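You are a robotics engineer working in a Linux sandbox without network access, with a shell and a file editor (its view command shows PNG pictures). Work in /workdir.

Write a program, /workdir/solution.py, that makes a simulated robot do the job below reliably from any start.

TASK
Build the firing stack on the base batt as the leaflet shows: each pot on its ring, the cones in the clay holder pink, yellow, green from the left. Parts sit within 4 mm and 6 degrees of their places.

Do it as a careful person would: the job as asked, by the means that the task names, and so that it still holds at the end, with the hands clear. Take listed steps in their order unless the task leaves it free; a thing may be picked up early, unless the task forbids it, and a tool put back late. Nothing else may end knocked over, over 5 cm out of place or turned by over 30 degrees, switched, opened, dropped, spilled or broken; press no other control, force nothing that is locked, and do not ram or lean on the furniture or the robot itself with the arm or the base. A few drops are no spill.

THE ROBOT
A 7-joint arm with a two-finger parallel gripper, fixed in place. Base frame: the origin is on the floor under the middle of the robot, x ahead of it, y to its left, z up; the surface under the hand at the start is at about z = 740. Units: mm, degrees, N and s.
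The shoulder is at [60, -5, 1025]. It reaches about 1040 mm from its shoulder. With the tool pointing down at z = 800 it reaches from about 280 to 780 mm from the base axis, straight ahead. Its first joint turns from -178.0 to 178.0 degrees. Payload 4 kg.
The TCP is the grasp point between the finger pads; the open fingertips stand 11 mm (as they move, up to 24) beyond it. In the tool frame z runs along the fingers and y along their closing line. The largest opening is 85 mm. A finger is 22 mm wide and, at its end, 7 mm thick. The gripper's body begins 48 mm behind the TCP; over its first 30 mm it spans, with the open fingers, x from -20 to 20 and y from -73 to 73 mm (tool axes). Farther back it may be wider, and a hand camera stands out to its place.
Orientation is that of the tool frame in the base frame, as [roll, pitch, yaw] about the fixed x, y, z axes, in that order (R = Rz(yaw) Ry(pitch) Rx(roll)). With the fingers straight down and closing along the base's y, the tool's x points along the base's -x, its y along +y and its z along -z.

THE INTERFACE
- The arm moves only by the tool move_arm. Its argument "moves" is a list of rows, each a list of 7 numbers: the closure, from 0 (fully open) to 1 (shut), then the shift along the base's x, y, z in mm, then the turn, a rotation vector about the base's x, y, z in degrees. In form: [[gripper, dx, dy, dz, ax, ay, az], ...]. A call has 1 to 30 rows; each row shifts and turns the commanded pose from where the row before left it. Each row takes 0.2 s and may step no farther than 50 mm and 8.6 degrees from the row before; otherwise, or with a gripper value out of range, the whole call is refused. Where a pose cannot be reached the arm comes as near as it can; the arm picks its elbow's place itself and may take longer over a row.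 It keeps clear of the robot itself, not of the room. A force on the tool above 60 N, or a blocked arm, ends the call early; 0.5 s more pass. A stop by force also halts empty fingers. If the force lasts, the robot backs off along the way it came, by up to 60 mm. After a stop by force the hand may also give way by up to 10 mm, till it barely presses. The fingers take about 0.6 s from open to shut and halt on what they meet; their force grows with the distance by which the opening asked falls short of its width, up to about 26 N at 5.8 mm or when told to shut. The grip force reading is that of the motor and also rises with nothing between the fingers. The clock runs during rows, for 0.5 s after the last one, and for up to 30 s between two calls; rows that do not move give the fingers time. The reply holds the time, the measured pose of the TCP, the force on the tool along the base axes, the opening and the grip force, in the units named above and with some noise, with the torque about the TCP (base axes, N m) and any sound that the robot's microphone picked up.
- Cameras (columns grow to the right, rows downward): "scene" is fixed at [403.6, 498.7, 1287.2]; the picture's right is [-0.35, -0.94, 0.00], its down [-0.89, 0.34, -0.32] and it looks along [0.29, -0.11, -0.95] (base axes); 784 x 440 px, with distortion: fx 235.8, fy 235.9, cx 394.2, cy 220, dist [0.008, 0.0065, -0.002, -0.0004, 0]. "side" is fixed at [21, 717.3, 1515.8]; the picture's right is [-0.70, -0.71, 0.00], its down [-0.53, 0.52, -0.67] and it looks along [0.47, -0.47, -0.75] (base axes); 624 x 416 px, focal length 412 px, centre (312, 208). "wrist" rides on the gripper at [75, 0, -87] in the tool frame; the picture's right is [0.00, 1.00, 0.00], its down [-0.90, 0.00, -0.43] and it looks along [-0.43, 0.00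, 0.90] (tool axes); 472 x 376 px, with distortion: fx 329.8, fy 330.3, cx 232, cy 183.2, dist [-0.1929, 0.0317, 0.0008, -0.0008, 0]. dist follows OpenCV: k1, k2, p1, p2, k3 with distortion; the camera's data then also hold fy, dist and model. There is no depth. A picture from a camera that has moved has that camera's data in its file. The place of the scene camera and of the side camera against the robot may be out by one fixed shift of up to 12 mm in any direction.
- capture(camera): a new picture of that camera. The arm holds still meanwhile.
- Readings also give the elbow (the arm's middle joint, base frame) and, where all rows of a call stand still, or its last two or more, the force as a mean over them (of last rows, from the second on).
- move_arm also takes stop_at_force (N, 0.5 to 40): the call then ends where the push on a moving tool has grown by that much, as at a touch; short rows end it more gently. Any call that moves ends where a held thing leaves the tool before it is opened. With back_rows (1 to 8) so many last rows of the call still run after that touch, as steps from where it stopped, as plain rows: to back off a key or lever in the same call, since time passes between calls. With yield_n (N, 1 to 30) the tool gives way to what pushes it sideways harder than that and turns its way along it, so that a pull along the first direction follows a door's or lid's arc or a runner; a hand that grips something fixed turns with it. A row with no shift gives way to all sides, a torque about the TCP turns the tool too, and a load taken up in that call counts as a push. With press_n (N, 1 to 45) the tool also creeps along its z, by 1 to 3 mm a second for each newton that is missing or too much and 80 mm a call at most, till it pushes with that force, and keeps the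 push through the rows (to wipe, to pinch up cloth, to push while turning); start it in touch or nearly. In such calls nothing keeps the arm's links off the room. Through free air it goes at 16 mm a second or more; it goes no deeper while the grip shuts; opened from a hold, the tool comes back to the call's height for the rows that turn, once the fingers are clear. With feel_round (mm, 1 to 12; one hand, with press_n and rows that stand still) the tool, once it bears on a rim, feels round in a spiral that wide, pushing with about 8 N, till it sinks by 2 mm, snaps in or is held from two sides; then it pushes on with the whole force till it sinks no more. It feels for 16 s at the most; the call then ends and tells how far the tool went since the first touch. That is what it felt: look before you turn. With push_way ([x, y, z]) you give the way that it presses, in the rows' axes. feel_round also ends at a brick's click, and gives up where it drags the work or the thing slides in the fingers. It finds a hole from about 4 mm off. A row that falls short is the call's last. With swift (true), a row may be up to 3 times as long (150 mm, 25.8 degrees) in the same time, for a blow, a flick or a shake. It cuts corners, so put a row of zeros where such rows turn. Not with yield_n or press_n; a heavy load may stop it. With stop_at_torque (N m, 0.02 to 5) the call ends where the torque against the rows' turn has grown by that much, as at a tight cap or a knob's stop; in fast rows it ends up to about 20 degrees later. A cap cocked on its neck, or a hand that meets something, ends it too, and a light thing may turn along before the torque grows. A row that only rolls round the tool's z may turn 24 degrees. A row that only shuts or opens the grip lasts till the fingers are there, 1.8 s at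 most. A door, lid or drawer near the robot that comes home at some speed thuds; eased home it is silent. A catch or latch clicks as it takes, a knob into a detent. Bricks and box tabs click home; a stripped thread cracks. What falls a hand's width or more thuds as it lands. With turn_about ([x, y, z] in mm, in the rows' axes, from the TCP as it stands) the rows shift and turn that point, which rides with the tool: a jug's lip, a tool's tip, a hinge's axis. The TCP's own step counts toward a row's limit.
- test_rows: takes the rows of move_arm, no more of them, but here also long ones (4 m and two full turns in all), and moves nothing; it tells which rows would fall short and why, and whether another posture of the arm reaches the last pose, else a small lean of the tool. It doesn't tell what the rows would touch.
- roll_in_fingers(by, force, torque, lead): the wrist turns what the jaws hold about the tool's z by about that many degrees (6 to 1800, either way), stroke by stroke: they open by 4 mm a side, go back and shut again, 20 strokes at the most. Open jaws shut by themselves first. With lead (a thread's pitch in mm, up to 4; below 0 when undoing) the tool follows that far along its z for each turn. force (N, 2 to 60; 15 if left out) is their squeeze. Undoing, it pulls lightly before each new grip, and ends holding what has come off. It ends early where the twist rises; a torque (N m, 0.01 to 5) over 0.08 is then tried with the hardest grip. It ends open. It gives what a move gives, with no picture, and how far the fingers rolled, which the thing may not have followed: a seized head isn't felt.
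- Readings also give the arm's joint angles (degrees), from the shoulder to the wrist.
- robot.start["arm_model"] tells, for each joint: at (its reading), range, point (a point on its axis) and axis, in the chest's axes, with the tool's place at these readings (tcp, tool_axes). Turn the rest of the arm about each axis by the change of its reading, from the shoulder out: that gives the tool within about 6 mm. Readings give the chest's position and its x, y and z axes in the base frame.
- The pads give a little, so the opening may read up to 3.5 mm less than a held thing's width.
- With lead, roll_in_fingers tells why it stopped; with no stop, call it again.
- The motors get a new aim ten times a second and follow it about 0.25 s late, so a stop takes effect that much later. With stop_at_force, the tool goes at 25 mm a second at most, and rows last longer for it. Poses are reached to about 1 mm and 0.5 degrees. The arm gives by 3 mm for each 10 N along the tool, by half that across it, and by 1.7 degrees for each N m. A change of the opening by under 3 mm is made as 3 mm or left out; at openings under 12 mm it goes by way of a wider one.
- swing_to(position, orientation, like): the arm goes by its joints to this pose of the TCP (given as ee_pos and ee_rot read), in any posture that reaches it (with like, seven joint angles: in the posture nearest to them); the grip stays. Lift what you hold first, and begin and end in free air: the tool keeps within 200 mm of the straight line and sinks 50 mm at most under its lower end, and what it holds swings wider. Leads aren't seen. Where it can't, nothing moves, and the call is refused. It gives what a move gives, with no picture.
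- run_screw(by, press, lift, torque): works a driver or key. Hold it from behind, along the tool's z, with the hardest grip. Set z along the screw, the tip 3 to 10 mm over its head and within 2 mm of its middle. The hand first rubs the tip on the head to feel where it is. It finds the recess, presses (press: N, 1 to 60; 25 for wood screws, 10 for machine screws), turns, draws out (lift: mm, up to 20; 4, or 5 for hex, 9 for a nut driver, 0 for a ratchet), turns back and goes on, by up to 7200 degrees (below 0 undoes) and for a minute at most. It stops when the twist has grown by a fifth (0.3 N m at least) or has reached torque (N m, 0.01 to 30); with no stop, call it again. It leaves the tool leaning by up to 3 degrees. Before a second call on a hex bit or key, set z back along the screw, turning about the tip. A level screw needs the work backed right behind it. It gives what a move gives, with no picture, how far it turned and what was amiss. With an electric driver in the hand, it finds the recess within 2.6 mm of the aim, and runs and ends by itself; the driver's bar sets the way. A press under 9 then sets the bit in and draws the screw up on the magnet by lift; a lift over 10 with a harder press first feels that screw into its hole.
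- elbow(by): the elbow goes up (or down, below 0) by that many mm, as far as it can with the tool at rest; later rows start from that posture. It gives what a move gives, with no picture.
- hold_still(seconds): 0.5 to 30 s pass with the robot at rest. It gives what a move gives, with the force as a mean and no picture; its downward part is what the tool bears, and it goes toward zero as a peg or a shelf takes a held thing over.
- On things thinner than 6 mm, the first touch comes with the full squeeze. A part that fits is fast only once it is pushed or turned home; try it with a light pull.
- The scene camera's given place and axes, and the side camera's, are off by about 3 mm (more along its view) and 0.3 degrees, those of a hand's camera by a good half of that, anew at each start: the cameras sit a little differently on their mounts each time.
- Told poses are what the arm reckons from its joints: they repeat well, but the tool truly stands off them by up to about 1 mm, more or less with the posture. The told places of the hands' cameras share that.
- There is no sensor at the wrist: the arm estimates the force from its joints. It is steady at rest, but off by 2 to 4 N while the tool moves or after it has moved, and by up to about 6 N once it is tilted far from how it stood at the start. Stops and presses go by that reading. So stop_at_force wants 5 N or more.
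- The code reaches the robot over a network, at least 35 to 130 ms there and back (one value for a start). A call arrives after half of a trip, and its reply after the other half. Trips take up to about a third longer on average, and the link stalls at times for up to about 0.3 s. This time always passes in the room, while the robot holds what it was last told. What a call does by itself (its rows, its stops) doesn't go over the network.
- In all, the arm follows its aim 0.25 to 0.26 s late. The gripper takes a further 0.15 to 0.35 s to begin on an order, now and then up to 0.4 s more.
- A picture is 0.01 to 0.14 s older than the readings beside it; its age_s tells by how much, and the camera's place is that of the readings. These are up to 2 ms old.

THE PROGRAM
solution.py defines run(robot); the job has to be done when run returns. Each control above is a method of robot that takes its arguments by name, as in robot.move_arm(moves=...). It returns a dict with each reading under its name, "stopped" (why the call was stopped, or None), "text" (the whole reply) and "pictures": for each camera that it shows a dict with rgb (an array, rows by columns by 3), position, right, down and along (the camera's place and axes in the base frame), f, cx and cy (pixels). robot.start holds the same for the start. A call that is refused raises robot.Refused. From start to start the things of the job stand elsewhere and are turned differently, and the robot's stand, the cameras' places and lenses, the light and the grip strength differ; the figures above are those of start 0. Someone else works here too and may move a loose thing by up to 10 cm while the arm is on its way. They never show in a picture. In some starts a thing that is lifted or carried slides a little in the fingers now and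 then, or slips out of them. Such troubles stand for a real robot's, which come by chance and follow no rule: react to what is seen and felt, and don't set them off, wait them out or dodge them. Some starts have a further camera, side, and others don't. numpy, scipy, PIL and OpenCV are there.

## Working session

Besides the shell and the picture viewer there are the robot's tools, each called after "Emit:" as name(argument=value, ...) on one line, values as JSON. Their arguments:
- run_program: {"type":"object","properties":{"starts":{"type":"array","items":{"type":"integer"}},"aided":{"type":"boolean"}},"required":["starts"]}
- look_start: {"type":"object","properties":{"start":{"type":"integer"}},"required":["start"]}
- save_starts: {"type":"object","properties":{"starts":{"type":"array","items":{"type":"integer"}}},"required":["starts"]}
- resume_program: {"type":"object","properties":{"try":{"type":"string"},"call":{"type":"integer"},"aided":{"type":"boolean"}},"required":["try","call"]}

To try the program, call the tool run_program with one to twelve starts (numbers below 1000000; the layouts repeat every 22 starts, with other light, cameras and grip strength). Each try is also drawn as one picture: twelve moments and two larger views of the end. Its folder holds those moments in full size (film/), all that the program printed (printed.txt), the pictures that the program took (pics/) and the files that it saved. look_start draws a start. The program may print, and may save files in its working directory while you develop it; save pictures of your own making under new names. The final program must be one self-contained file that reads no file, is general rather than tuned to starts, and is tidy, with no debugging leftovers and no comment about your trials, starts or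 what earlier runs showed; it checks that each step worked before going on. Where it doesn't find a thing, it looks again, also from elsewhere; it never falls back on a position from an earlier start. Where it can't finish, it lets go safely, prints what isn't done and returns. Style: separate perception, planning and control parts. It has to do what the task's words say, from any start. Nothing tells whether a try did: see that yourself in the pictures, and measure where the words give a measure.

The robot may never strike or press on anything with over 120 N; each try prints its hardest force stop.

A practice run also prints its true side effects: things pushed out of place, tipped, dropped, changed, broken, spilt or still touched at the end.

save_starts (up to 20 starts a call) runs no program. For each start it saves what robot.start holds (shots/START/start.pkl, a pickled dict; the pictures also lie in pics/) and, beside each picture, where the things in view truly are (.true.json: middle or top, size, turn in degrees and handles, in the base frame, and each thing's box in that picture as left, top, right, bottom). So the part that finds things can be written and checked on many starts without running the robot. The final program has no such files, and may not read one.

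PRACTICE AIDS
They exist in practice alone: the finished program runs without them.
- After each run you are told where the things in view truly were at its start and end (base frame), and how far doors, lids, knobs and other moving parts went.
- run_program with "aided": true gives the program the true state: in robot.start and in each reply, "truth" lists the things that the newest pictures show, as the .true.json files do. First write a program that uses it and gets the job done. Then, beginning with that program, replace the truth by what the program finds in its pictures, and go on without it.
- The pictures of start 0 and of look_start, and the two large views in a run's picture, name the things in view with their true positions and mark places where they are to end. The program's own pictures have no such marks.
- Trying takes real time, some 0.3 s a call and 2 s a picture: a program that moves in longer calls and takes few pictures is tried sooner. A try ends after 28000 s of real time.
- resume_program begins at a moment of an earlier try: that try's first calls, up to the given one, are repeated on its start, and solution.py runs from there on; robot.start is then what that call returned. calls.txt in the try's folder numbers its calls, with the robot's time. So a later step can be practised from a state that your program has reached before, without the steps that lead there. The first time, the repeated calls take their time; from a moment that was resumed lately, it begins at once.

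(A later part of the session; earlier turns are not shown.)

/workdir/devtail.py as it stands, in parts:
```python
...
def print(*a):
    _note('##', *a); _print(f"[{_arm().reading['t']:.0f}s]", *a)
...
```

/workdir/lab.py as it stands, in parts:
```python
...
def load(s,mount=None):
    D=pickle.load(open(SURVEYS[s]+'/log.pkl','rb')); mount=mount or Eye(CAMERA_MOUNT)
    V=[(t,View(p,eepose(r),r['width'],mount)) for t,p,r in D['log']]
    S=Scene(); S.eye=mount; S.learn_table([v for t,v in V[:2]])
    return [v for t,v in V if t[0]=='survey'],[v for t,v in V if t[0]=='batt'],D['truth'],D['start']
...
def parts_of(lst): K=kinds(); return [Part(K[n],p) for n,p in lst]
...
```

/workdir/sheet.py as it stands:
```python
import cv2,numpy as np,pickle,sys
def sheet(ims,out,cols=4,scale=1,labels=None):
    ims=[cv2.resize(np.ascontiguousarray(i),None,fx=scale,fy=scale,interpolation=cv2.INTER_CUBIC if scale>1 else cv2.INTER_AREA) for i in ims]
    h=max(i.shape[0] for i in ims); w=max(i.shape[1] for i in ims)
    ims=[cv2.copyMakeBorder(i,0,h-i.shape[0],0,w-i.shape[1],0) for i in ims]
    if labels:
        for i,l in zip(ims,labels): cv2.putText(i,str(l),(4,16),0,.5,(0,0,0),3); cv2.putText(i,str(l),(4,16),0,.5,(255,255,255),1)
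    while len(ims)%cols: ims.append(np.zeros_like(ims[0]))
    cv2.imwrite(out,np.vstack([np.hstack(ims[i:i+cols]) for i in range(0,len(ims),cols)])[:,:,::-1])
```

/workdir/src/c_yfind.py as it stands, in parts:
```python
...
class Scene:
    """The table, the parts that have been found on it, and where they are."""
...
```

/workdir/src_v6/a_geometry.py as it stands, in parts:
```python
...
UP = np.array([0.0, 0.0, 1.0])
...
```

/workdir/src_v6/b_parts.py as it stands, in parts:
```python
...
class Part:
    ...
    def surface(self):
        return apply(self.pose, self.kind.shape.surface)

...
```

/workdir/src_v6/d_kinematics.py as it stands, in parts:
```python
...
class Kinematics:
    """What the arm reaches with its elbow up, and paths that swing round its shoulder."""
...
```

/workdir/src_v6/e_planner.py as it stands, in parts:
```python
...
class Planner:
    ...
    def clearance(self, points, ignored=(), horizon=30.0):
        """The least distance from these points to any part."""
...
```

Emit:
run_program(starts=[1112,3303,3306,55000], aided=true)

```text
start 1112: the program ran to its end; ended at 618 s after 381 calls; force stops 0; side effects: none; picture: runs/037_start1112/film.png
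truly, at the start (base frame, mm): base batt middle [469.0, 84.0, 752.0], turned -98.0 degrees; tall kiln prop middle [705.0, 103.0, 787.0], turned -2.0 degrees; tall kiln prop middle [383.0, 430.0, 787.0], turned -17.0 degrees; tall kiln prop middle [333.0, 434.0, 787.0], turned -30.0 degrees; short kiln prop middle [436.0, -283.0, 773.0], turned 86.0 degrees; short kiln prop middle [402.0, -60.0, 773.0], turned 26.0 degrees; short kiln prop middle [377.0, -287.0, 773.0], turned -30.0 degrees; slotted shelf middle [590.0, 359.0, 762.0], turned -87.0 degrees; slotted shelf middle [611.0, -188.0, 762.0], turned -96.0 degrees; cone holder middle [652.0, 30.0, 747.0], turned 162.0 degrees; firing cone middle [649.0, 142.0, 769.0], turned 95.0 degrees; firing cone middle [711.0, 193.0, 769.0], turned 99.0 degrees; firing cone middle [725.0, 145.0, 769.0], turned 8.0 degrees; salt jar middle [453.0, 297.0, 761.0], turned 74.0 degrees; salt jar lid middle [336.0, 137.0, 753.0], turned 1.0 degrees; bud vase middle [313.0, -297.0, 773.0], turned 170.0 degrees
truly, at the end (base frame, mm): base batt middle [469.0, 84.0, 752.0], turned -98.0 degrees; tall kiln prop middle [424.0, 174.0, 803.0], turned 19.0 degrees; tall kiln prop middle [401.0, 10.0, 803.0], turned -70.0 degrees; tall kiln prop middle [526.0, 76.0, 803.0], turned -80.0 degrees; short kiln prop middle [425.0, 174.0, 875.0], turned 163.0 degrees; short kiln prop middle [526.0, 76.0, 875.0], turned 49.0 degrees; short kiln prop middle [401.0, 10.0, 875.0], turned 7.0 degrees; slotted shelf middle [469.0, 84.0, 838.0], turned -98.0 degrees; slotted shelf middle [469.0, 84.0, 896.0], turned -98.0 degrees; cone holder middle [421.0, 90.0, 763.0], turned -98.0 degrees; firing cone middle [421.0, 117.0, 790.0], turned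 143.0 degrees; firing cone middle [417.0, 88.0, 790.0], turned 142.0 degrees; salt jar middle [502.0, 146.0, 777.0], turned 52.0 degrees; salt jar lid middle [502.0, 146.0, 804.0], turned -6.0 degrees; bud vase middle [483.0, 15.0, 789.0], turned -137.0 degrees; drip dish middle [502.0, 146.0, 847.0], turned -144.0 degrees
[463s] Setback: the short prop slipped out of the fingers.
[618s] The stack is built.

start 3303: the program ran to its end; ended at 568 s after 362 calls; force stops 0; side effects: none; picture: runs/037_start3303/film.png
truly, at the start (base frame, mm): base batt middle [468.0, -159.0, 752.0], turned -130.0 degrees; tall kiln prop middle [386.0, -30.0, 787.0], turned -138.0 degrees; tall kiln prop middle [667.0, 42.0, 787.0], turned 10.0 degrees; tall kiln prop middle [855.0, -4.0, 787.0], turned 115.0 degrees; short kiln prop middle [533.0, -394.0, 773.0], turned -4.0 degrees; short kiln prop middle [342.0, -281.0, 773.0], turned 108.0 degrees; short kiln prop middle [206.0, -363.0, 773.0], turned -57.0 degrees; slotted shelf middle [721.0, -77.0, 762.0], turned -135.0 degrees; slotted shelf middle [360.0, -455.0, 762.0], turned -117.0 degrees; cone holder middle [500.0, -325.0, 747.0], turned -131.0 degrees; firing cone middle [624.0, -329.0, 769.0], turned 2.0 degrees; firing cone middle [627.0, -209.0, 769.0], turned -137.0 degrees; firing cone middle [667.0, -263.0, 769.0], turned -72.0 degrees; salt jar middle [654.0, 145.0, 761.0], turned 119.0 degrees; salt jar lid middle [543.0, 93.0, 753.0], turned 150.0 degrees; bud vase middle [71.0, -448.0, 773.0], turned 112.0 degrees
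truly, at the end (base frame, mm): base batt middle [469.0, -159.0, 752.0], turned -130.0 degrees; tall kiln prop middle [513.0, -196.0, 803.0], turned -163.0 degrees; tall kiln prop middle [372.0, -186.0, 803.0], turned -30.0 degrees; tall kiln prop middle [478.0, -59.0, 803.0], turned 161.0 degrees; short kiln prop middle [372.0, -186.0, 875.0], turned 1.0 degrees; short kiln prop middle [513.0, -197.0, 875.0], turned 128.0 degrees; short kiln prop middle [479.0, -59.0, 875.0], turned 8.0 degrees; slotted shelf middle [469.0, -160.0, 896.0], turned -129.0 degrees; slotted shelf middle [469.0, -159.0, 838.0], turned -130.0 degrees; cone holder middle [431.0, -127.0, 763.0], turned -130.0 degrees; firing cone middle [449.0, -100.0, 790.0], turned -10.0 degrees; firing cone middle [431.0, -127.0, 790.0], turned -130.0 degrees; firing cone middle [410.0, -145.0, 790.0], turned -10.0 degrees; salt jar middle [530.0, -125.0, 777.0], turned 94.0 degrees; salt jar lid middle [530.0, -124.0, 804.0], turned 125.0 degrees; bud vase middle [445.0, -225.0, 789.0], turned 176.0 degrees
[568s] The stack is built.

start 3306: the program ran to its end; ended at 549 s after 355 calls; force stops 0; side effects: none; picture: runs/037_start3306/film.png
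truly, at the start (base frame, mm): base batt middle [520.0, -210.0, 752.0], turned -141.0 degrees; tall kiln prop middle [487.0, -55.0, 787.0], turned 41.0 degrees; tall kiln prop middle [676.0, 35.0, 787.0], turned -109.0 degrees; tall kiln prop middle [681.0, 113.0, 787.0], turned -78.0 degrees; short kiln prop middle [378.0, -179.0, 773.0], turned 180.0 degrees; short kiln prop middle [347.0, -261.0, 773.0], turned 60.0 degrees; short kiln prop middle [207.0, -304.0, 773.0], turned 158.0 degrees; slotted shelf middle [787.0, -73.0, 762.0], turned -148.0 degrees; slotted shelf middle [323.0, -471.0, 762.0], turned -137.0 degrees; cone holder middle [502.0, -414.0, 747.0], turned -131.0 degrees; firing cone middle [584.0, -383.0, 769.0], turned -71.0 degrees; firing cone middle [724.0, -319.0, 769.0], turned 50.0 degrees; firing cone middle [639.0, -400.0, 769.0], turned -170.0 degrees; salt jar middle [616.0, 63.0, 761.0], turned -135.0 degrees; salt jar lid middle [597.0, -53.0, 753.0], turned -135.0 degrees; bud vase middle [397.0, -315.0, 773.0], turned -135.0 degrees
truly, at the end (base frame, mm): base batt middle [520.0, -210.0, 752.0], turned -141.0 degrees; tall kiln prop middle [420.0, -216.0, 803.0], turned 20.0 degrees; tall kiln prop middle [556.0, -255.0, 803.0], turned -145.0 degrees; tall kiln prop middle [550.0, -113.0, 803.0], turned -100.0 degrees; short kiln prop middle [420.0, -217.0, 875.0], turned 174.0 degrees; short kiln prop middle [550.0, -113.0, 875.0], turned 84.0 degrees; short kiln prop middle [557.0, -255.0, 875.0], turned -164.0 degrees; slotted shelf middle [520.0, -210.0, 896.0], turned -141.0 degrees; slotted shelf middle [521.0, -210.0, 838.0], turned -142.0 degrees; cone holder middle [490.0, -171.0, 763.0], turned -142.0 degrees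; firing cone middle [513.0, -147.0, 790.0], turned -22.0 degrees; firing cone middle [485.0, -169.0, 790.0], turned 98.0 degrees; firing cone middle [466.0, -190.0, 790.0], turned -141.0 degrees; salt jar middle [587.0, -188.0, 777.0], turned -156.0 degrees; salt jar lid middle [587.0, -188.0, 804.0], turned -156.0 degrees; bud vase middle [483.0, -270.0, 789.0], turned -126.0 degrees
[549s] The stack is built.

start 55000: the program ran to its end; ended at 1933 s after 1189 calls; force stops 0; side effects: none; picture: runs/037_start55000/film.png
truly, at the start (base frame, mm): base batt middle [454.0, 137.0, 752.0], turned -179.0 degrees; tall kiln prop middle [385.0, 250.0, 787.0], turned 96.0 degrees; tall kiln prop middle [399.0, 419.0, 787.0], turned 133.0 degrees; tall kiln prop middle [331.0, 327.0, 787.0], turned 175.0 degrees; short kiln prop middle [683.0, 128.0, 773.0], turned -43.0 degrees; short kiln prop middle [369.0, -25.0, 773.0], turned -177.0 degrees; short kiln prop middle [297.0, -84.0, 773.0], turned -41.0 degrees; slotted shelf middle [534.0, 516.0, 762.0], turned -86.0 degrees; slotted shelf middle [565.0, -55.0, 762.0], turned -90.0 degrees; cone holder middle [598.0, 121.0, 747.0], turned -87.0 degrees; firing cone middle [654.0, 77.0, 769.0], turned -97.0 degrees; firing cone middle [565.0, 361.0, 769.0], turned -67.0 degrees; firing cone middle [706.0, 244.0, 769.0], turned 117.0 degrees; salt jar middle [451.0, 286.0, 761.0], turned -160.0 degrees; salt jar lid middle [326.0, 456.0, 753.0], turned -148.0 degrees; bud vase middle [406.0, -101.0, 773.0], turned 12.0 degrees
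truly, at the end (base frame, mm): base batt middle [455.0, 137.0, 752.0], turned -179.0 degrees; tall kiln prop middle [455.0, 79.0, 803.0], turned 66.0 degrees; tall kiln prop middle [537.0, 195.0, 803.0], turned 103.0 degrees; tall kiln prop middle [370.0, 192.0, 803.0], turned 161.0 degrees; short kiln prop middle [683.0, 128.0, 773.0], turned -43.0 degrees; short kiln prop middle [369.0, -25.0, 773.0], turned -177.0 degrees; short kiln prop middle [297.0, -84.0, 773.0], turned -41.0 degrees; slotted shelf middle [534.0, 516.0, 762.0], turned -86.0 degrees; slotted shelf middle [562.0, -38.0, 762.0], turned -101.0 degrees; cone holder middle [454.0, 186.0, 763.0], turned -179.0 degrees; firing cone middle [486.0, 192.0, 790.0], turned -59.0 degrees; firing cone middle [457.0, 191.0, 790.0], turned -59.0 degrees; firing cone middle [424.0, 186.0, 790.0], turned -179.0 degrees; salt jar middle [705.0, 2.0, 761.0], turned 133.0 degrees; salt jar lid middle [629.0, 211.0, 753.0], turned -178.0 degrees; bud vase middle [389.0, 111.0, 789.0], turned 43.0 degrees
[341s] Setback: the shelf slipped out of the fingers.
[394s] Inspection: the yellow cone is out of place.
[680s] Inspection: the yellow cone is out of place.
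[898s] Inspection: the yellow cone is out of place.
[1030s] Inspection: the yellow cone is out of place.
[1186s] Inspection: the left tall prop is out of place.
[1186s] Inspection: the yellow cone is out of place.
[1262s] Setback: the jar slipped out of the fingers.
[1513s] Inspection: the yellow cone is out of place.
[1701s] Inspection: the yellow cone is out of place.
[1901s] Setback: the jar slipped out of the fingers.
[1933s] Inspection: the yellow cone is out of place.
[1933s] Not done: yellow cone, jar, lid, left tall prop, lower shelf, dish, cup, bowl, left short prop, right short prop, back short prop, top shelf.
```

```bash
cd /workdir && grep -h "ELBOW\|unbend" runs/037_*/notes.txt | cut -c1-220 | head -30; awk '$1>320 && $1<700' runs/037_start55000/notes.txt | cut -c1-260 | grep -v "stack ok\|track take\|  held\|track locate" | head -150
```

```text
   9.2 v0   unbend (-3 26 7 59 -3 95 2) 
 422.3 v112 ELBOW 2.8s (-47 39 -63 96 24 66 76) (-29 28 -30 96 2 62 98) z 1354.0 1398.8 tool (-0.3 0.3 0.2) (0.1 0.0 0.1) w 54.1 54.1 None []
   9.4 v0   unbend (5 26 7 59 -3 95 2) 
  31.8 v7   ELBOW 2.0s (-84 38 56 55 -32 99 -70) (-98 33 22 54 -12 94 -82) z 1350.9 1376.9 tool (0.1 -0.3 0.3) (0.0 -0.0 0.1) w 85.2 85.2 None []
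 279.3 v75  ELBOW 3.5s (-68 36 -59 115 16 37 55) (-30 22 -3 116 -32 42 101) z 1369.1 1414.0 tool (-0.1 0.3 0.2) (0.1 0.1 0.0) w 35.7 35.7 None []
 341.2 v91  ELBOW 3.6s (-10 42 57 83 -44 92 -26) (-24 34 28 83 -30 83 -38) z 1336.0 1369.9 tool (0.1 -0.2 -0.2) (-0.0 0.0 0.1) w 85.2 85.2 None []
  19.4 v6   ELBOW 2.6s (-0 44 -65 52 40 102 67) (17 33 -14 53 8 94 86) z 1331.1 1377.1 tool (-0.1 0.3 0.1) (0.0 0.0 -0.1) w 85.2 85.2 None []
   2.8 v0   ELBOW 2.8s (-41 46 -85 92 47 85 134) (-16 22 -26 93 11 67 167) z 1318.9 1414.9 tool (-0.1 -0.1 0.1) (-0.1 0.1 0.1) w 85.1 85.1 None []
 622.5 v151 ELBOW 4.4s (31 38 55 88 -41 89 -25) (7 31 14 87 -23 78 -43) z 1350.9 1385.9 tool (0.3 0.2 -0.3) (0.1 0.1 0.1) w 84.8 84.8 None []
 933.2 v223 ELBOW 4.9s (32 40 60 88 -44 91 -23) (6 31 12 86 -22 78 -43) z 1341.1 1385.9 tool (0.3 -0.1 -0.2) (-0.0 -0.0 0.1) w 85.1 85.1 None []
1282.9 v302 ELBOW 11.1s (23 45 62 66 -44 80 -41) (5 36 19 65 -13 71 -59) z 1318.1 1363.0 tool (0.2 0.0 -0.4) (-0.0 0.0 0.1) w 84.8 84.8 None []
1607.0 v377 ELBOW 4.4s (33 40 60 88 -44 91 -22) (8 31 15 87 -24 78 -42) z 1341.0 1386.0 tool (0.4 0.7 -0.3) (0.1 0.1 -0.1) w 84.8 84.8 None []
1919.4 v448 ELBOW 8.8s (21 43 56 66 -39 78 -43) (6 36 20 65 -14 71 -58) z 1328.2 1362.0 tool (0.1 -0.2 0.2) (-0.1 -0.0 -0.4) w 85.1 85.1 None []
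 325.2 v91    track inspect tall prop ok s0.87 d (0.1 -0.1 0.2) (-0.1 -0.1 0.0)
 325.2 v91    track inspect tall prop ok s0.90 d (0.4 0.6 0.2) (0.3 -0.1 0.0)
 325.2 v91    track inspect tall prop ok s0.73 d (-0.1 0.2 0.7) (0.5 0.3 0.0)
 325.2 v91    track inspect lid ok s0.52 d (-0.0 -0.0 -0.0) (-0.1 0.1 -0.0)
 325.2 v91    track inspect vase ok s0.84 d (0.0 -0.3 0.0) (-0.4 -0.1 -0.0)
 325.2 v91    track inspect green cone ok s0.92 d (0.1 -0.2 -0.1) (-0.0 -0.0 1.4)
 325.2 v91    track inspect yellow cone ok s0.71 d (-0.3 -0.2 0.2) (-0.2 0.0 -2.7)
 325.2 v91    track inspect pink cone ok s0.68 d (0.4 0.1 -0.1) (0.1 -0.5 1.1)
 325.2 v91    track inspect cone holder ok s0.76 d (-0.1 -0.1 -0.0) (-0.2 0.1 0.0)
 325.2 v91  inspect open 8 back tall prop (0.3 -0.4 2.1)(-0.2 -0.2 -0.0) right tall prop (-0.3 0.3 1.9)(0.2 -0.1 0.0) left tall prop (0.4 1.1 1.5)(0.3 0.2 -0.0) lid (0.5 0.0 1.0)(-0.2 -0.1 -0.0) vase (-0.3 -0.4 1.7)(-0.4 -0.1 -0.0) jar (0.5 0.3 1.4)(0.3 -0.0 0
 329.4 v92    track approach shelf ok s0.85 d (-0.4 0.4 0.1) (-0.1 0.1 0.1)
 336.2 v94  take shelf w 19.8 cost 0.3 lean 0 polar (-6 508 809 186) q (5 43 18 92 -17 48 20) 
 338.3 v94    move STOP stopped in row 8: the held thing left the tool;  left (-95.2 149.4 -10.6) F (-0.5 0.0 -0.3) w 0.0 
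 340.9 v94  ## Setback: the shelf slipped out of the fingers.
 340.9 v94  verify shelf s0.00  
 350.2 v97  search shelf [('(562 -40 759)', 0)] [33s cpu]
 386.1 v99  examine shelf s0.94 (561.8 -39.6 763.0) tilt 0 
 386.1 v99  verify shelf s0.94 (561.8 -39.6 759.0) tilt 0 yaw -101 
 386.1 v99  find_again True shelf (561.8 -39.6 759.0) tilt 0 [35s cpu]
 393.9 v101   track inspect tall prop ok s0.74 d (0.3 -0.4 0.0) (-0.4 -0.3 0.0)
 393.9 v101   track inspect tall prop ok s0.82 d (-0.3 -0.5 -0.3) (-0.7 0.3 -0.0)
 393.9 v101   track inspect tall prop ok s0.61 d (-0.9 1.1 0.1) (0.8 0.7 0.1)
 393.9 v101   track inspect lid ok s0.46 d (0.0 -0.0 0.1) (0.0 -0.0 0.0)
 393.9 v101   track inspect vase ok s0.78 d (0.1 -0.1 0.0) (-0.1 -0.2 0.0)
 393.9 v101   track inspect green cone ok s0.89 d (-0.0 0.0 -0.3) (-0.1 -0.1 -1.1)
 393.9 v101   track inspect yellow cone ok s0.70 d (-0.1 0.4 0.0) (0.0 -0.1 -3.2)
 393.9 v101 ## Inspection: the yellow cone is out of place.
 393.9 v101   track inspect pink cone ok s0.63 d (0.1 0.0 -0.2) (0.1 -0.2 -0.1)
 393.9 v101   track inspect cone holder ok s0.75 d (-0.0 0.0 -0.0) (0.0 -0.0 0.0)
 393.9 v101 inspect open 9 back tall prop (1.2 -1.0 2.3)(-0.4 -0.6 -0.0) right tall prop (-0.3 -1.0 1.9)(-0.5 0.0 0.0) left tall prop (-0.9 1.9 2.0)(0.7 1.3 -0.0) lid (0.6 -0.2 1.2)(-0.1 -0.1 -0.0) vase (-0.1 -0.8 1.9)(-0.6 -0.2 -0.0) jar (0.4 0.1 1.7)(0.3 -0.
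 393.9 v101 stopover shelf None 
 393.9 v101 put_aside False shelf 
 393.9 v101 stopover lid (np.float64(0.7), '(629 210 740)') 
 401.1 v102   track approach lid ok s0.63 d (-0.6 0.5 0.1) (-0.0 0.0 -0.1)
 407.9 v104 take lid w 17.6 cost 0.7 lean 0 polar (14 474 858 183) q (22 34 14 97 -10 50 12) STOPOVER 
 415.6 v105   move STOP stopped in row 12: the force on the tool changed left (0.3 -0.0 -12.9) F (-0.6 -0.4 -1.5) w 17.6 
 418.4 v106   track set_aside lid ok s0.65 d (0.2 0.1 0.0) (-0.0 0.2 -0.0)
 418.4 v106 set_aside (629 210 740) tilt 0 
 418.4 v106 put_aside True lid 
 418.4 v106 make_room shelf 
 427.1 v108   track inspect tall prop ok s0.75 d (-0.0 -0.1 -0.2) (-0.0 0.1 -0.0)
 427.1 v108   track inspect tall prop ok s0.81 d (-0.0 -0.0 -0.2) (-0.1 0.0 -0.0)
 427.1 v108   track inspect tall prop ok s0.59 d (-0.2 0.5 -0.1) (0.4 0.2 -0.0)
 427.1 v108   track inspect vase ok s0.77 d (0.0 -0.0 -0.1) (-0.1 -0.0 -0.0)
 427.1 v108   track inspect jar ok s0.67 d (0.0 -0.1 0.0) (-0.2 0.0 -0.0)
 427.1 v108   track inspect green cone ok s0.90 d (-0.1 -0.0 -0.1) (-0.0 0.2 -0.1)
 427.1 v108   track inspect pink cone ok s0.58 d (0.2 0.1 -0.2) (0.2 -0.4 0.1)
 427.1 v108   track inspect cone holder ok s0.75 d (-0.0 -0.0 -0.0) (-0.1 -0.0 -0.0)
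 427.1 v108 inspect open 10 back tall prop (1.2 -1.0 2.2)(-0.5 -0.6 -0.0) right tall prop (-0.3 -1.1 1.9)(-0.6 0.1 0.0) left tall prop (-1.2 2.3 2.1)(1.0 1.6 -0.0) vase (-0.2 -0.8 2.0)(-0.6 -0.2 -0.0) jar (0.4 -0.0 1.9)(0.1 -0.1 0.0) green cone (-0.5 -0.6 0.6)
 427.1 v108 stopover shelf None 
 427.1 v108 put_aside False shelf 
 427.1 v108 stopover jar (np.float64(0.1), '(704 -15 740)') 
 434.2 v109   track approach jar ok s0.81 d (-0.3 0.4 0.3) (-0.0 0.0 -0.1)
 441.5 v111 take jar w 51.2 cost 0.1 lean 0 polar (14 475 818 227) q (18 38 6 99 -6 43 52) STOPOVER 
 448.9 v112   move STOP stopped in row 13: the force on the tool changed left (-0.1 -0.0 -12.7) F (0.6 0.4 -1.5) w 51.2 
 451.8 v113   track set_aside jar ok s0.86 d (-0.1 0.0 0.1) (-0.0 0.1 0.0)
 451.8 v113 set_aside (704 -15 740) tilt 0 
 451.8 v113 put_aside True jar 
 451.8 v113 make_room shelf 
 460.4 v115   track inspect tall prop ok s0.71 d (-0.1 0.1 -0.2) (0.2 0.1 -0.0)
 460.4 v115   track inspect tall prop ok s0.84 d (0.0 0.1 -0.1) (0.1 -0.0 -0.0)
 460.4 v115   track inspect tall prop ok s0.56 d (-0.2 0.2 -0.1) (0.2 0.2 0.1)
 460.4 v115   track inspect vase ok s0.79 d (-0.0 0.0 -0.1) (0.0 0.1 -0.0)
 460.4 v115   track inspect green cone ok s0.90 d (0.1 -0.0 -0.2) (0.1 -0.1 0.1)
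 460.4 v115   track inspect pink cone ok s0.56 d (-0.0 -0.1 -0.2) (-0.1 0.0 -0.0)
 460.4 v115   track inspect cone holder ok s0.82 d (0.0 0.0 -0.0) (0.1 0.0 0.0)
 460.4 v115 inspect open 11 back tall prop (1.6 -0.8 2.0)(-0.3 -0.4 -0.0) right tall prop (-0.1 -0.9 1.9)(-0.5 0.1 0.0) left tall prop (-1.3 2.7 2.3)(1.1 1.9 -0.0) vase (0.1 -1.1 2.1)(-0.6 -0.1 -0.0) green cone (-0.3 -0.4 0.5)(0.1 -0.3 -4.6) pink cone (0.3 -0.
 460.4 v115 stopover shelf None 
 460.4 v115 put_aside False shelf 
 460.4 v115 stopover jar (np.float64(0.0), '(704 -15 740)') 
 465.0 v116   track approach jar ok s0.83 d (0.2 0.3 0.0) (-0.0 0.0 -0.0)
 472.5 v118 take jar w 51.5 cost 0.0 lean 0 polar (-1 645 803 181) q (8 60 23 57 -21 67 13) STOPOVER 
 477.9 v119   move STOP stopped in row 12: the force on the tool changed left (-0.3 0.0 -12.9) F (-1.0 0.3 -0.6) w 51.5 
 480.8 v120   track set_aside jar ok s0.81 d (0.4 -0.2 -0.1) (-0.1 0.1 -0.0)
 480.8 v120 set_aside (704 -15 740) tilt 0 
 480.8 v120 put_aside True jar 
 480.8 v120 make_room shelf 
 490.3 v122   track inspect tall prop ok s0.78 d (0.0 0.2 0.2) (0.1 -0.0 0.0)
 490.3 v122   track inspect tall prop ok s0.85 d (-0.0 -0.0 0.0) (-0.0 0.1 -0.0)
 490.3 v122   track inspect tall prop ok s0.64 d (0.3 -0.2 -0.3) (-0.1 -0.3 -0.2)
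 490.3 v122   track inspect vase ok s0.82 d (0.0 0.1 -0.1) (0.1 -0.0 0.0)
 490.3 v122   track inspect green cone ok s0.91 d (-0.0 0.0 0.0) (0.0 0.1 0.1)
 490.3 v122   track inspect pink cone ok s0.66 d (-0.2 -0.0 0.2) (-0.2 0.4 -0.4)
 490.3 v122   track inspect cone holder ok s0.81 d (0.0 -0.2 0.2) (0.0 0.1 0.2)
 490.3 v122 inspect open 11 back tall prop (0.9 -0.5 2.3)(-0.2 -0.4 -0.0) right tall prop (-0.3 -1.0 2.0)(-0.6 0.1 0.0) left tall prop (-1.2 2.2 1.9)(1.1 1.5 -0.0) vase (-0.1 -0.8 1.9)(-0.5 -0.2 -0.0) green cone (-0.2 -0.1 0.3)(0.0 -0.4 -4.5) pink cone (0.3 0.
 490.3 v122 stopover shelf None 
 490.3 v122 put_aside False shelf 
 490.3 v122 stopover jar (np.float64(0.0), '(704 -15 740)') 
 495.4 v123   track approach jar ok s0.82 d (-0.2 0.0 0.0) (0.0 -0.0 0.1)
 502.9 v125 take jar w 51.5 cost 0.0 lean 0 polar (-1 645 802 182) q (9 60 27 56 -25 68 15) STOPOVER 
 508.4 v126   move STOP stopped in row 12: the force on the tool changed left (-0.6 -0.3 -12.7) F (-0.7 1.4 -1.3) w 51.5 
 511.2 v127   track set_aside jar ok s0.79 d (-0.1 -0.2 0.3) (-0.1 0.3 -0.0)
 511.2 v127 set_aside (704 -15 740) tilt 0 
 511.2 v127 put_aside True jar 
 511.2 v127 make_room shelf 
 520.7 v129   track inspect tall prop ok s0.68 d (0.0 -0.1 -0.6) (-0.1 -0.0 -0.0)
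 520.7 v129   track inspect tall prop ok s0.80 d (-0.1 -0.1 -0.2) (-0.1 0.1 -0.0)
 520.7 v129   track inspect tall prop ok s0.60 d (-0.0 0.2 -0.2) (0.2 -0.2 -0.2)
 520.7 v129   track inspect vase ok s0.73 d (0.1 0.1 -0.2) (0.2 0.0 0.0)
 520.7 v129   track inspect green cone ok s0.91 d (0.0 -0.0 -0.1) (-0.1 -0.1 -0.3)
 520.7 v129   track inspect pink cone ok s0.59 d (-0.0 0.2 0.1) (-0.0 0.4 -1.7)
 520.7 v129   track inspect cone holder ok s0.76 d (-0.0 -0.0 -0.1) (-0.0 -0.1 0.0)
 520.7 v129 inspect open 11 back tall prop (1.5 -0.8 1.7)(-0.2 -0.4 -0.0) right tall prop (-0.2 -1.3 1.8)(-0.7 0.2 0.0) left tall prop (-1.3 2.6 1.8)(1.3 1.5 -0.0) vase (0.3 -0.9 1.7)(-0.3 -0.3 -0.0) green cone (-0.4 -0.7 0.5)(-0.0 -0.3 -5.1) pink cone (0.3 0.
 520.7 v129 stopover shelf None 
 520.7 v129 put_aside False shelf 
 520.7 v129 stopover jar (np.float64(0.0), '(704 -15 740)') 
 525.8 v130   track approach jar ok s0.82 d (-0.0 -0.0 -0.0) (0.0 -0.0 0.1)
 533.4 v132 take jar w 51.5 cost 0.0 lean 0 polar (-1 646 802 181) q (11 61 31 56 -28 70 16) STOPOVER 
 538.8 v133   move STOP stopped in row 12: the force on the tool changed left (-0.2 0.2 -13.0) F (0.2 0.9 -0.7) w 51.5 
 541.7 v134   track set_aside jar ok s0.81 d (0.3 -0.3 -0.0) (-0.3 0.2 -0.0)
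 541.7 v134 set_aside (704 -15 740) tilt 0 
 541.7 v134 put_aside True jar 
 541.7 v134 make_room shelf 
 551.2 v136   track inspect tall prop ok s0.67 d (-0.1 0.2 -0.1) (0.2 0.1 0.0)
 551.2 v136   track inspect tall prop ok s0.80 d (0.0 -0.1 -0.1) (-0.0 -0.1 0.0)
 551.2 v136   track inspect tall prop ok s0.58 d (0.2 -0.0 -0.3) (-0.0 -0.3 -0.3)
 551.2 v136   track inspect vase ok s0.70 d (-0.1 0.1 -0.1) (0.2 0.1 0.0)
 551.2 v136   track inspect green cone ok s0.90 d (-0.1 0.0 -0.1) (-0.1 0.0 -0.5)
 551.2 v136   track inspect pink cone ok s0.54 d (0.1 0.2 -0.2) (0.3 -0.1 -0.1)
 551.2 v136   track inspect cone holder ok s0.76 d (0.0 -0.0 -0.0) (-0.1 -0.0 -0.0)
 551.2 v136 inspect open 11 back tall prop (1.6 -0.6 1.6)(-0.1 -0.3 -0.0) right tall prop (0.0 -1.1 1.7)(-0.7 0.1 0.0) left tall prop (-1.2 2.9 1.3)(1.5 1.2 -0.0) vase (0.5 -0.8 1.7)(-0.2 -0.3 -0.0) green cone (-0.4 -0.6 0.5)(0.1 -0.3 -6.0) pink cone (0.6 0.5 
 551.2 v136 stopover shelf None 
 551.2 v136 put_aside False shelf 
 551.2 v136 stopover jar (np.float64(0.0), '(704 -15 740)') 
 556.0 v137   track approach jar ok s0.81 d (-0.1 0.1 -0.0) (-0.0 0.0 -0.0)
 563.5 v139 take jar w 51.5 cost 0.0 lean 0 polar (-1 645 802 181) q (12 62 35 57 -32 70 18) STOPOVER 
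 568.8 v140   move STOP stopped in row 12: the force on the tool changed left (-0.1 -0.3 -12.9) F (-0.4 0.2 0.5) w 51.5 
 571.7 v141   track set_aside jar ok s0.80 d (0.1 -0.3 0.2) (-0.1 0.2 -0.0)
 571.7 v141 set_aside (704 -15 740) tilt 0 
 571.7 v141 put_aside True jar 
 571.7 v141 make_room shelf 
 581.2 v143   track inspect tall prop ok s0.71 d (0.1 -0.2 0.9) (-0.6 -0.2 -0.0)
 581.2 v143   track inspect tall prop ok s0.82 d (0.0 0.1 -0.0) (0.1 -0.0 0.0)
 581.2 v143   track inspect tall prop ok s0.61 d (-0.0 -0.1 0.2) (-0.0 0.1 0.1)
 581.2 v143   track inspect vase ok s0.76 d (-0.0 -0.3 0.2) (-0.4 -0.1 -0.1)
 581.2 v143   track inspect green cone ok s0.89 d (0.0 -0.1 -0.1) (-0.1 0.0 0.4)
 581.2 v143   track inspect pink cone ok s0.60 d (-0.1 -0.0 -0.0) (-0.0 0.4 -0.4)
 581.2 v143   track inspect cone holder ok s0.76 d (-0.0 -0.0 -0.0) (-0.1 0.0 0.0)
 581.2 v143 inspect open 11 back tall prop (1.3 -0.9 2.5)(-0.5 -0.7 -0.0) right tall prop (-0.3 -1.0 1.9)(-0.6 0.1 0.0) left tall prop (-1.2 2.5 1.7)(1.4 1.3 -0.0) vase (-0.0 -0.7 2.0)(-0.5 -0.2 -0.0) green cone (-0.5 -0.4 0.5)(0.0 -0.3 -5.5) pink cone (0.4 0.
 587.2 v144   track approach yellow cone ok s0.56 d (-0.5 -0.9 -0.0) (0.0 0.0 -2.6)
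 587.2 v144 build yellow cone (-0.9 -0.6 1.7)(-0.2 0.2 -1.2) 
 587.2 v144 stopover shelf None 
 587.2 v144 put_aside False shelf 
 587.2 v144 stopover jar (np.float64(0.0), '(704 -15 740)') 
 592.7 v145   track approach jar ok s0.80 d (0.1 0.1 -0.0) (0.0 0.0 -0.1)
 600.0 v147 take jar w 51.8 cost 0.0 lean 0 polar (-1 645 803 181) q (13 62 36 56 -33 71 18) STOPOVER 
 605.3 v148   move STOP stopped in row 12: the force on the tool changed left (0.1 -0.6 -13.0) F (0.1 0.0 -2.3) w 51.8 
 608.6 v149   track set_aside jar ok s0.81 d (0.3 -0.2 0.1) (-0.0 0.1 -0.0)
 608.6 v149 set_aside (704 -15 740) tilt 0 
 608.6 v149 put_aside True jar 
```

View /workdir/runs/037_start55000/film.png

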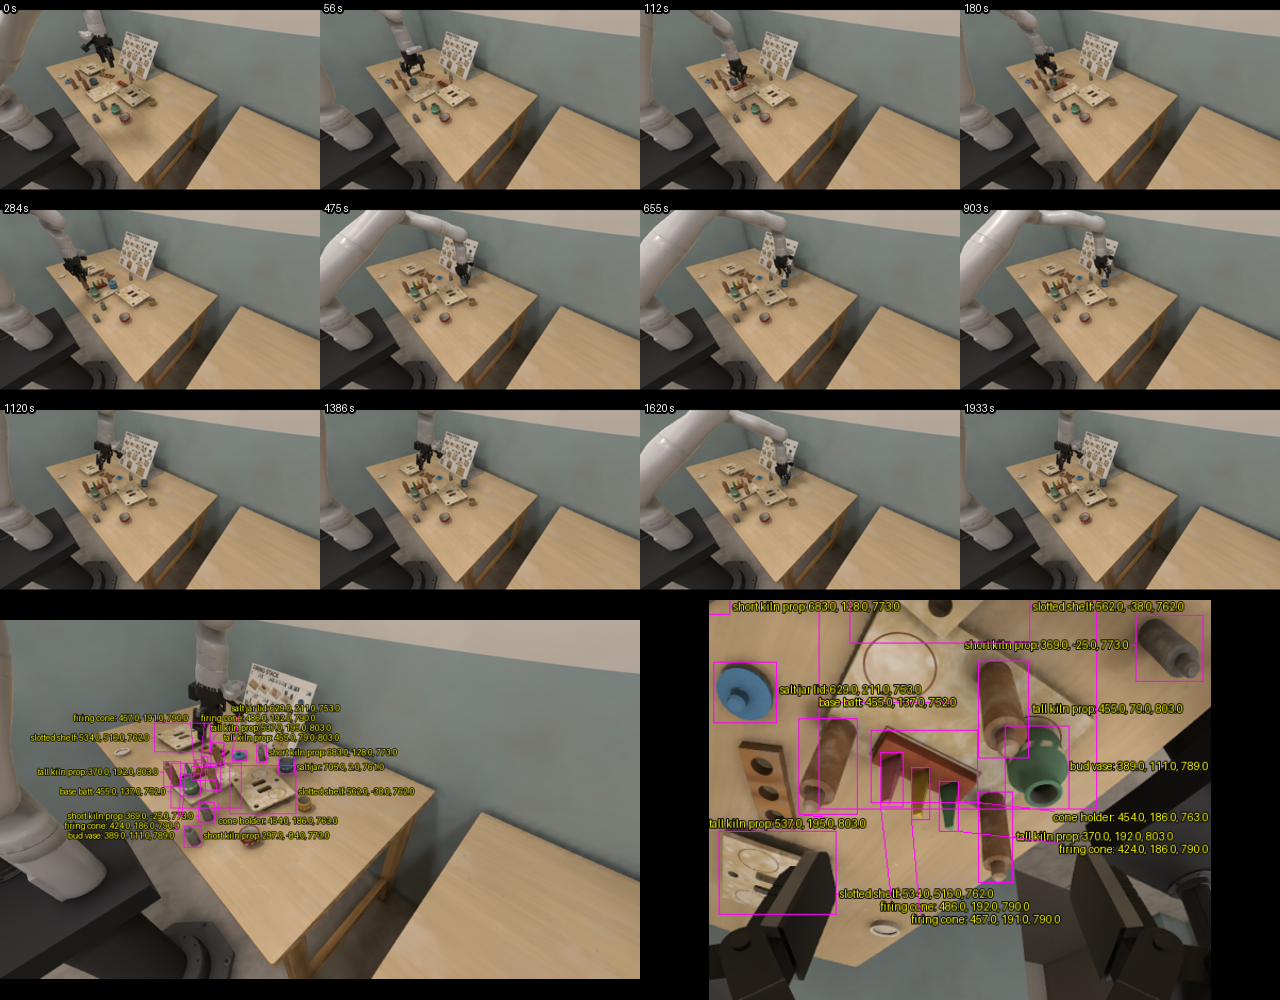

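```bash
cd /workdir && cat t17.py | head -40; cat > t57.py <<'E'
from lab import *
out=[]
for f in sorted(glob.glob('runs/03[3-7]_start*/log.pkl')):
    L=pickle.load(open(f,'rb')); kin=Kinematics(L['start']); S=Scene()
    e=next((e for e in L['views'] if len(e['parts'])>15),None)
    if e is None: continue
    S.parts=parts_of(e['parts']); S.bare_spots=L['spots']; P=Planner(kin,S)
    spots=[np.append(s,740) for s in S.bare_spots if 420<np.linalg.norm(s-kin.shoulder[:2])<700]
    c=np.array([P.clearance(np.linspace(s,s+30*UP,5),(),120) for s in spots])
    out.append((len(S.bare_spots),len(spots),*[(c>=t).sum() for t in (60,70,80,90,100)]))
out=np.array(out); print(np.percentile(out,[0,5,25,50,100],axis=0))
E
OMP_NUM_THREADS=1 python3 t57.py; grep -h "inspect open" runs/03[5-7]_*/notes.txt | grep -o "[a-z]* cone ([^)]*)([^)]*)" | sed 's/[()]/ /g' | awk '{print sqrt($3*$3+$4*$4), $5, sqrt($6*$6+$7*$7), $8}' | python3 -c "
import sys,numpy as np
A=np.loadtxt(sys.stdin); np.set_printoptions(precision=1,suppress=True); print(len(A)); print(np.percentile(np.abs(A),[50,90,99,100],axis=0))"
```

```text
from lab import *
def setup(d,i):
    L=runlog(d); S=Scene(); S.parts=parts_of(L['views'][i]['parts']); S.table=S.parts[0].pose[2,3]; S.bare_spots=L['spots']; S.eye=Eye(*L['views'][i]['eye'])
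    K=Kinematics(L['start']); return L,S,K,Planner(K,S)
def why(P,part,place,grip,opening,rise):
    tool=place@grip; st=[P.arm.strain(at) for at in (tool, shifted(tool, rise * UP), backed(tool, APPROACH))]
    hand=apply(tool,hand_points(opening)); way=np.vstack([hand - tool[:3, 2] * back for back in (0, 12, 30, APPROACH)])
    return f"strain {np.round(st,1)} post {np.round(P.arm.posture(tool))} spin {P.arm.polar(tool)[3]:.0f} low {hand[:,2].min()-P.scene.table:.1f} room {P.clearance(way,(part,)):.1f} self {part.kind.shape.gap(apply(inverse(place), way)).min():.1f}"
if __name__=='__main__':
    L,S,K,P=setup('017_start23',20)
    h=Part(HOLDER,upright(179,-708,740,-169)); S.parts=[p for p in S.parts if p.kind is not HOLDER]+[h]
    print([(p.kind.name,p.pose[:2,3].round(),round(yaw_of(p.pose))) for p in S.parts if np.linalg.norm(p.middle-h.middle)<170])
    for style,g in grips_on(h,S.table): print(round(style,1),why(P,h,h.pose,g,43,LIFT))
    ims=[u8(getview(L,i)) for i in (24,25)]
    cv2.imwrite('v/a.png',np.hstack(ims)[...,::-1])
[[ 70.     3.     1.     0.     0.     0.     0.  ]
 [103.5   11.1    5.8    2.65   1.35   1.     0.75]
 [236.25  80.75  50.5   44.5   34.5   30.    24.5 ]
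 [276.    92.5   67.5   59.    49.    42.5   37.  ]
 [370.   142.   104.    96.    81.    76.    66.  ]]
246
[[0.8 0.9 0.6 1.4]
 [1.4 1.7 1.3 4.9]
 [1.9 2.1 1.8 7.1]
 [2.3 2.2 3.2 7.6]]
```

```bash
cd /workdir && cat >> t57.py <<'E'
names=[f.split('/')[1] for f in sorted(glob.glob('runs/03[3-7]_start*/log.pkl'))]
for i in np.argsort(out[:,2])[:8]: print(names[i] if len(names)==len(out) else i,int(names[i].split('start')[1])%22,out[i])
f=sorted(glob.glob('runs/03[3-7]_start*/log.pkl'))[np.argsort(out[:,2])[0]]
L=pickle.load(open(f,'rb')); kin=Kinematics(L['start']); e=next((e for e in L['views'] if len(e['parts'])>15),None)
im=np.full((800,800,3),255,np.uint8); px=lambda p:(int(400-(p[1]-kin.shoulder[1])*.42),int(500-(p[0]-kin.shoulder[0])*.42))
for s in L['spots']: cv2.circle(im,px(s),2,(0,160,0),-1)
for p in parts_of(e['parts']):
    for q in p.surface[::5]: cv2.circle(im,px(q),1,(0,0,200),-1)
for r in (420,700): cv2.circle(im,px(kin.shoulder),int(r*.42),(200,0,0),1)
cv2.imwrite('v/a.png',im)
E
OMP_NUM_THREADS=1 python3 t57.py
```

```text
[[ 70.     3.     1.     0.     0.     0.     0.  ]
 [103.5   11.1    5.8    2.65   1.35   1.     0.75]
 [236.25  80.75  50.5   44.5   34.5   30.    24.5 ]
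 [276.    92.5   67.5   59.    49.    42.5   37.  ]
 [370.   142.   104.    96.    81.    76.    66.  ]]
036_start1102 2 [97  3  1  0  0  0  0]
035_start1102 2 [99  5  1  0  0  0  0]
036_start77777 7 [70  9  4  1  0  0  0]
033_start3302 2 [189  51  40  39  38  34  32]
035_start1109 9 [234  66  40  34  31  26  19]
036_start1111 11 [285  66  40  35  28  23  17]
035_start1111 11 [283  68  41  35  28  23  17]
034_start3309 9 [231  67  41  36  31  26  19]
```

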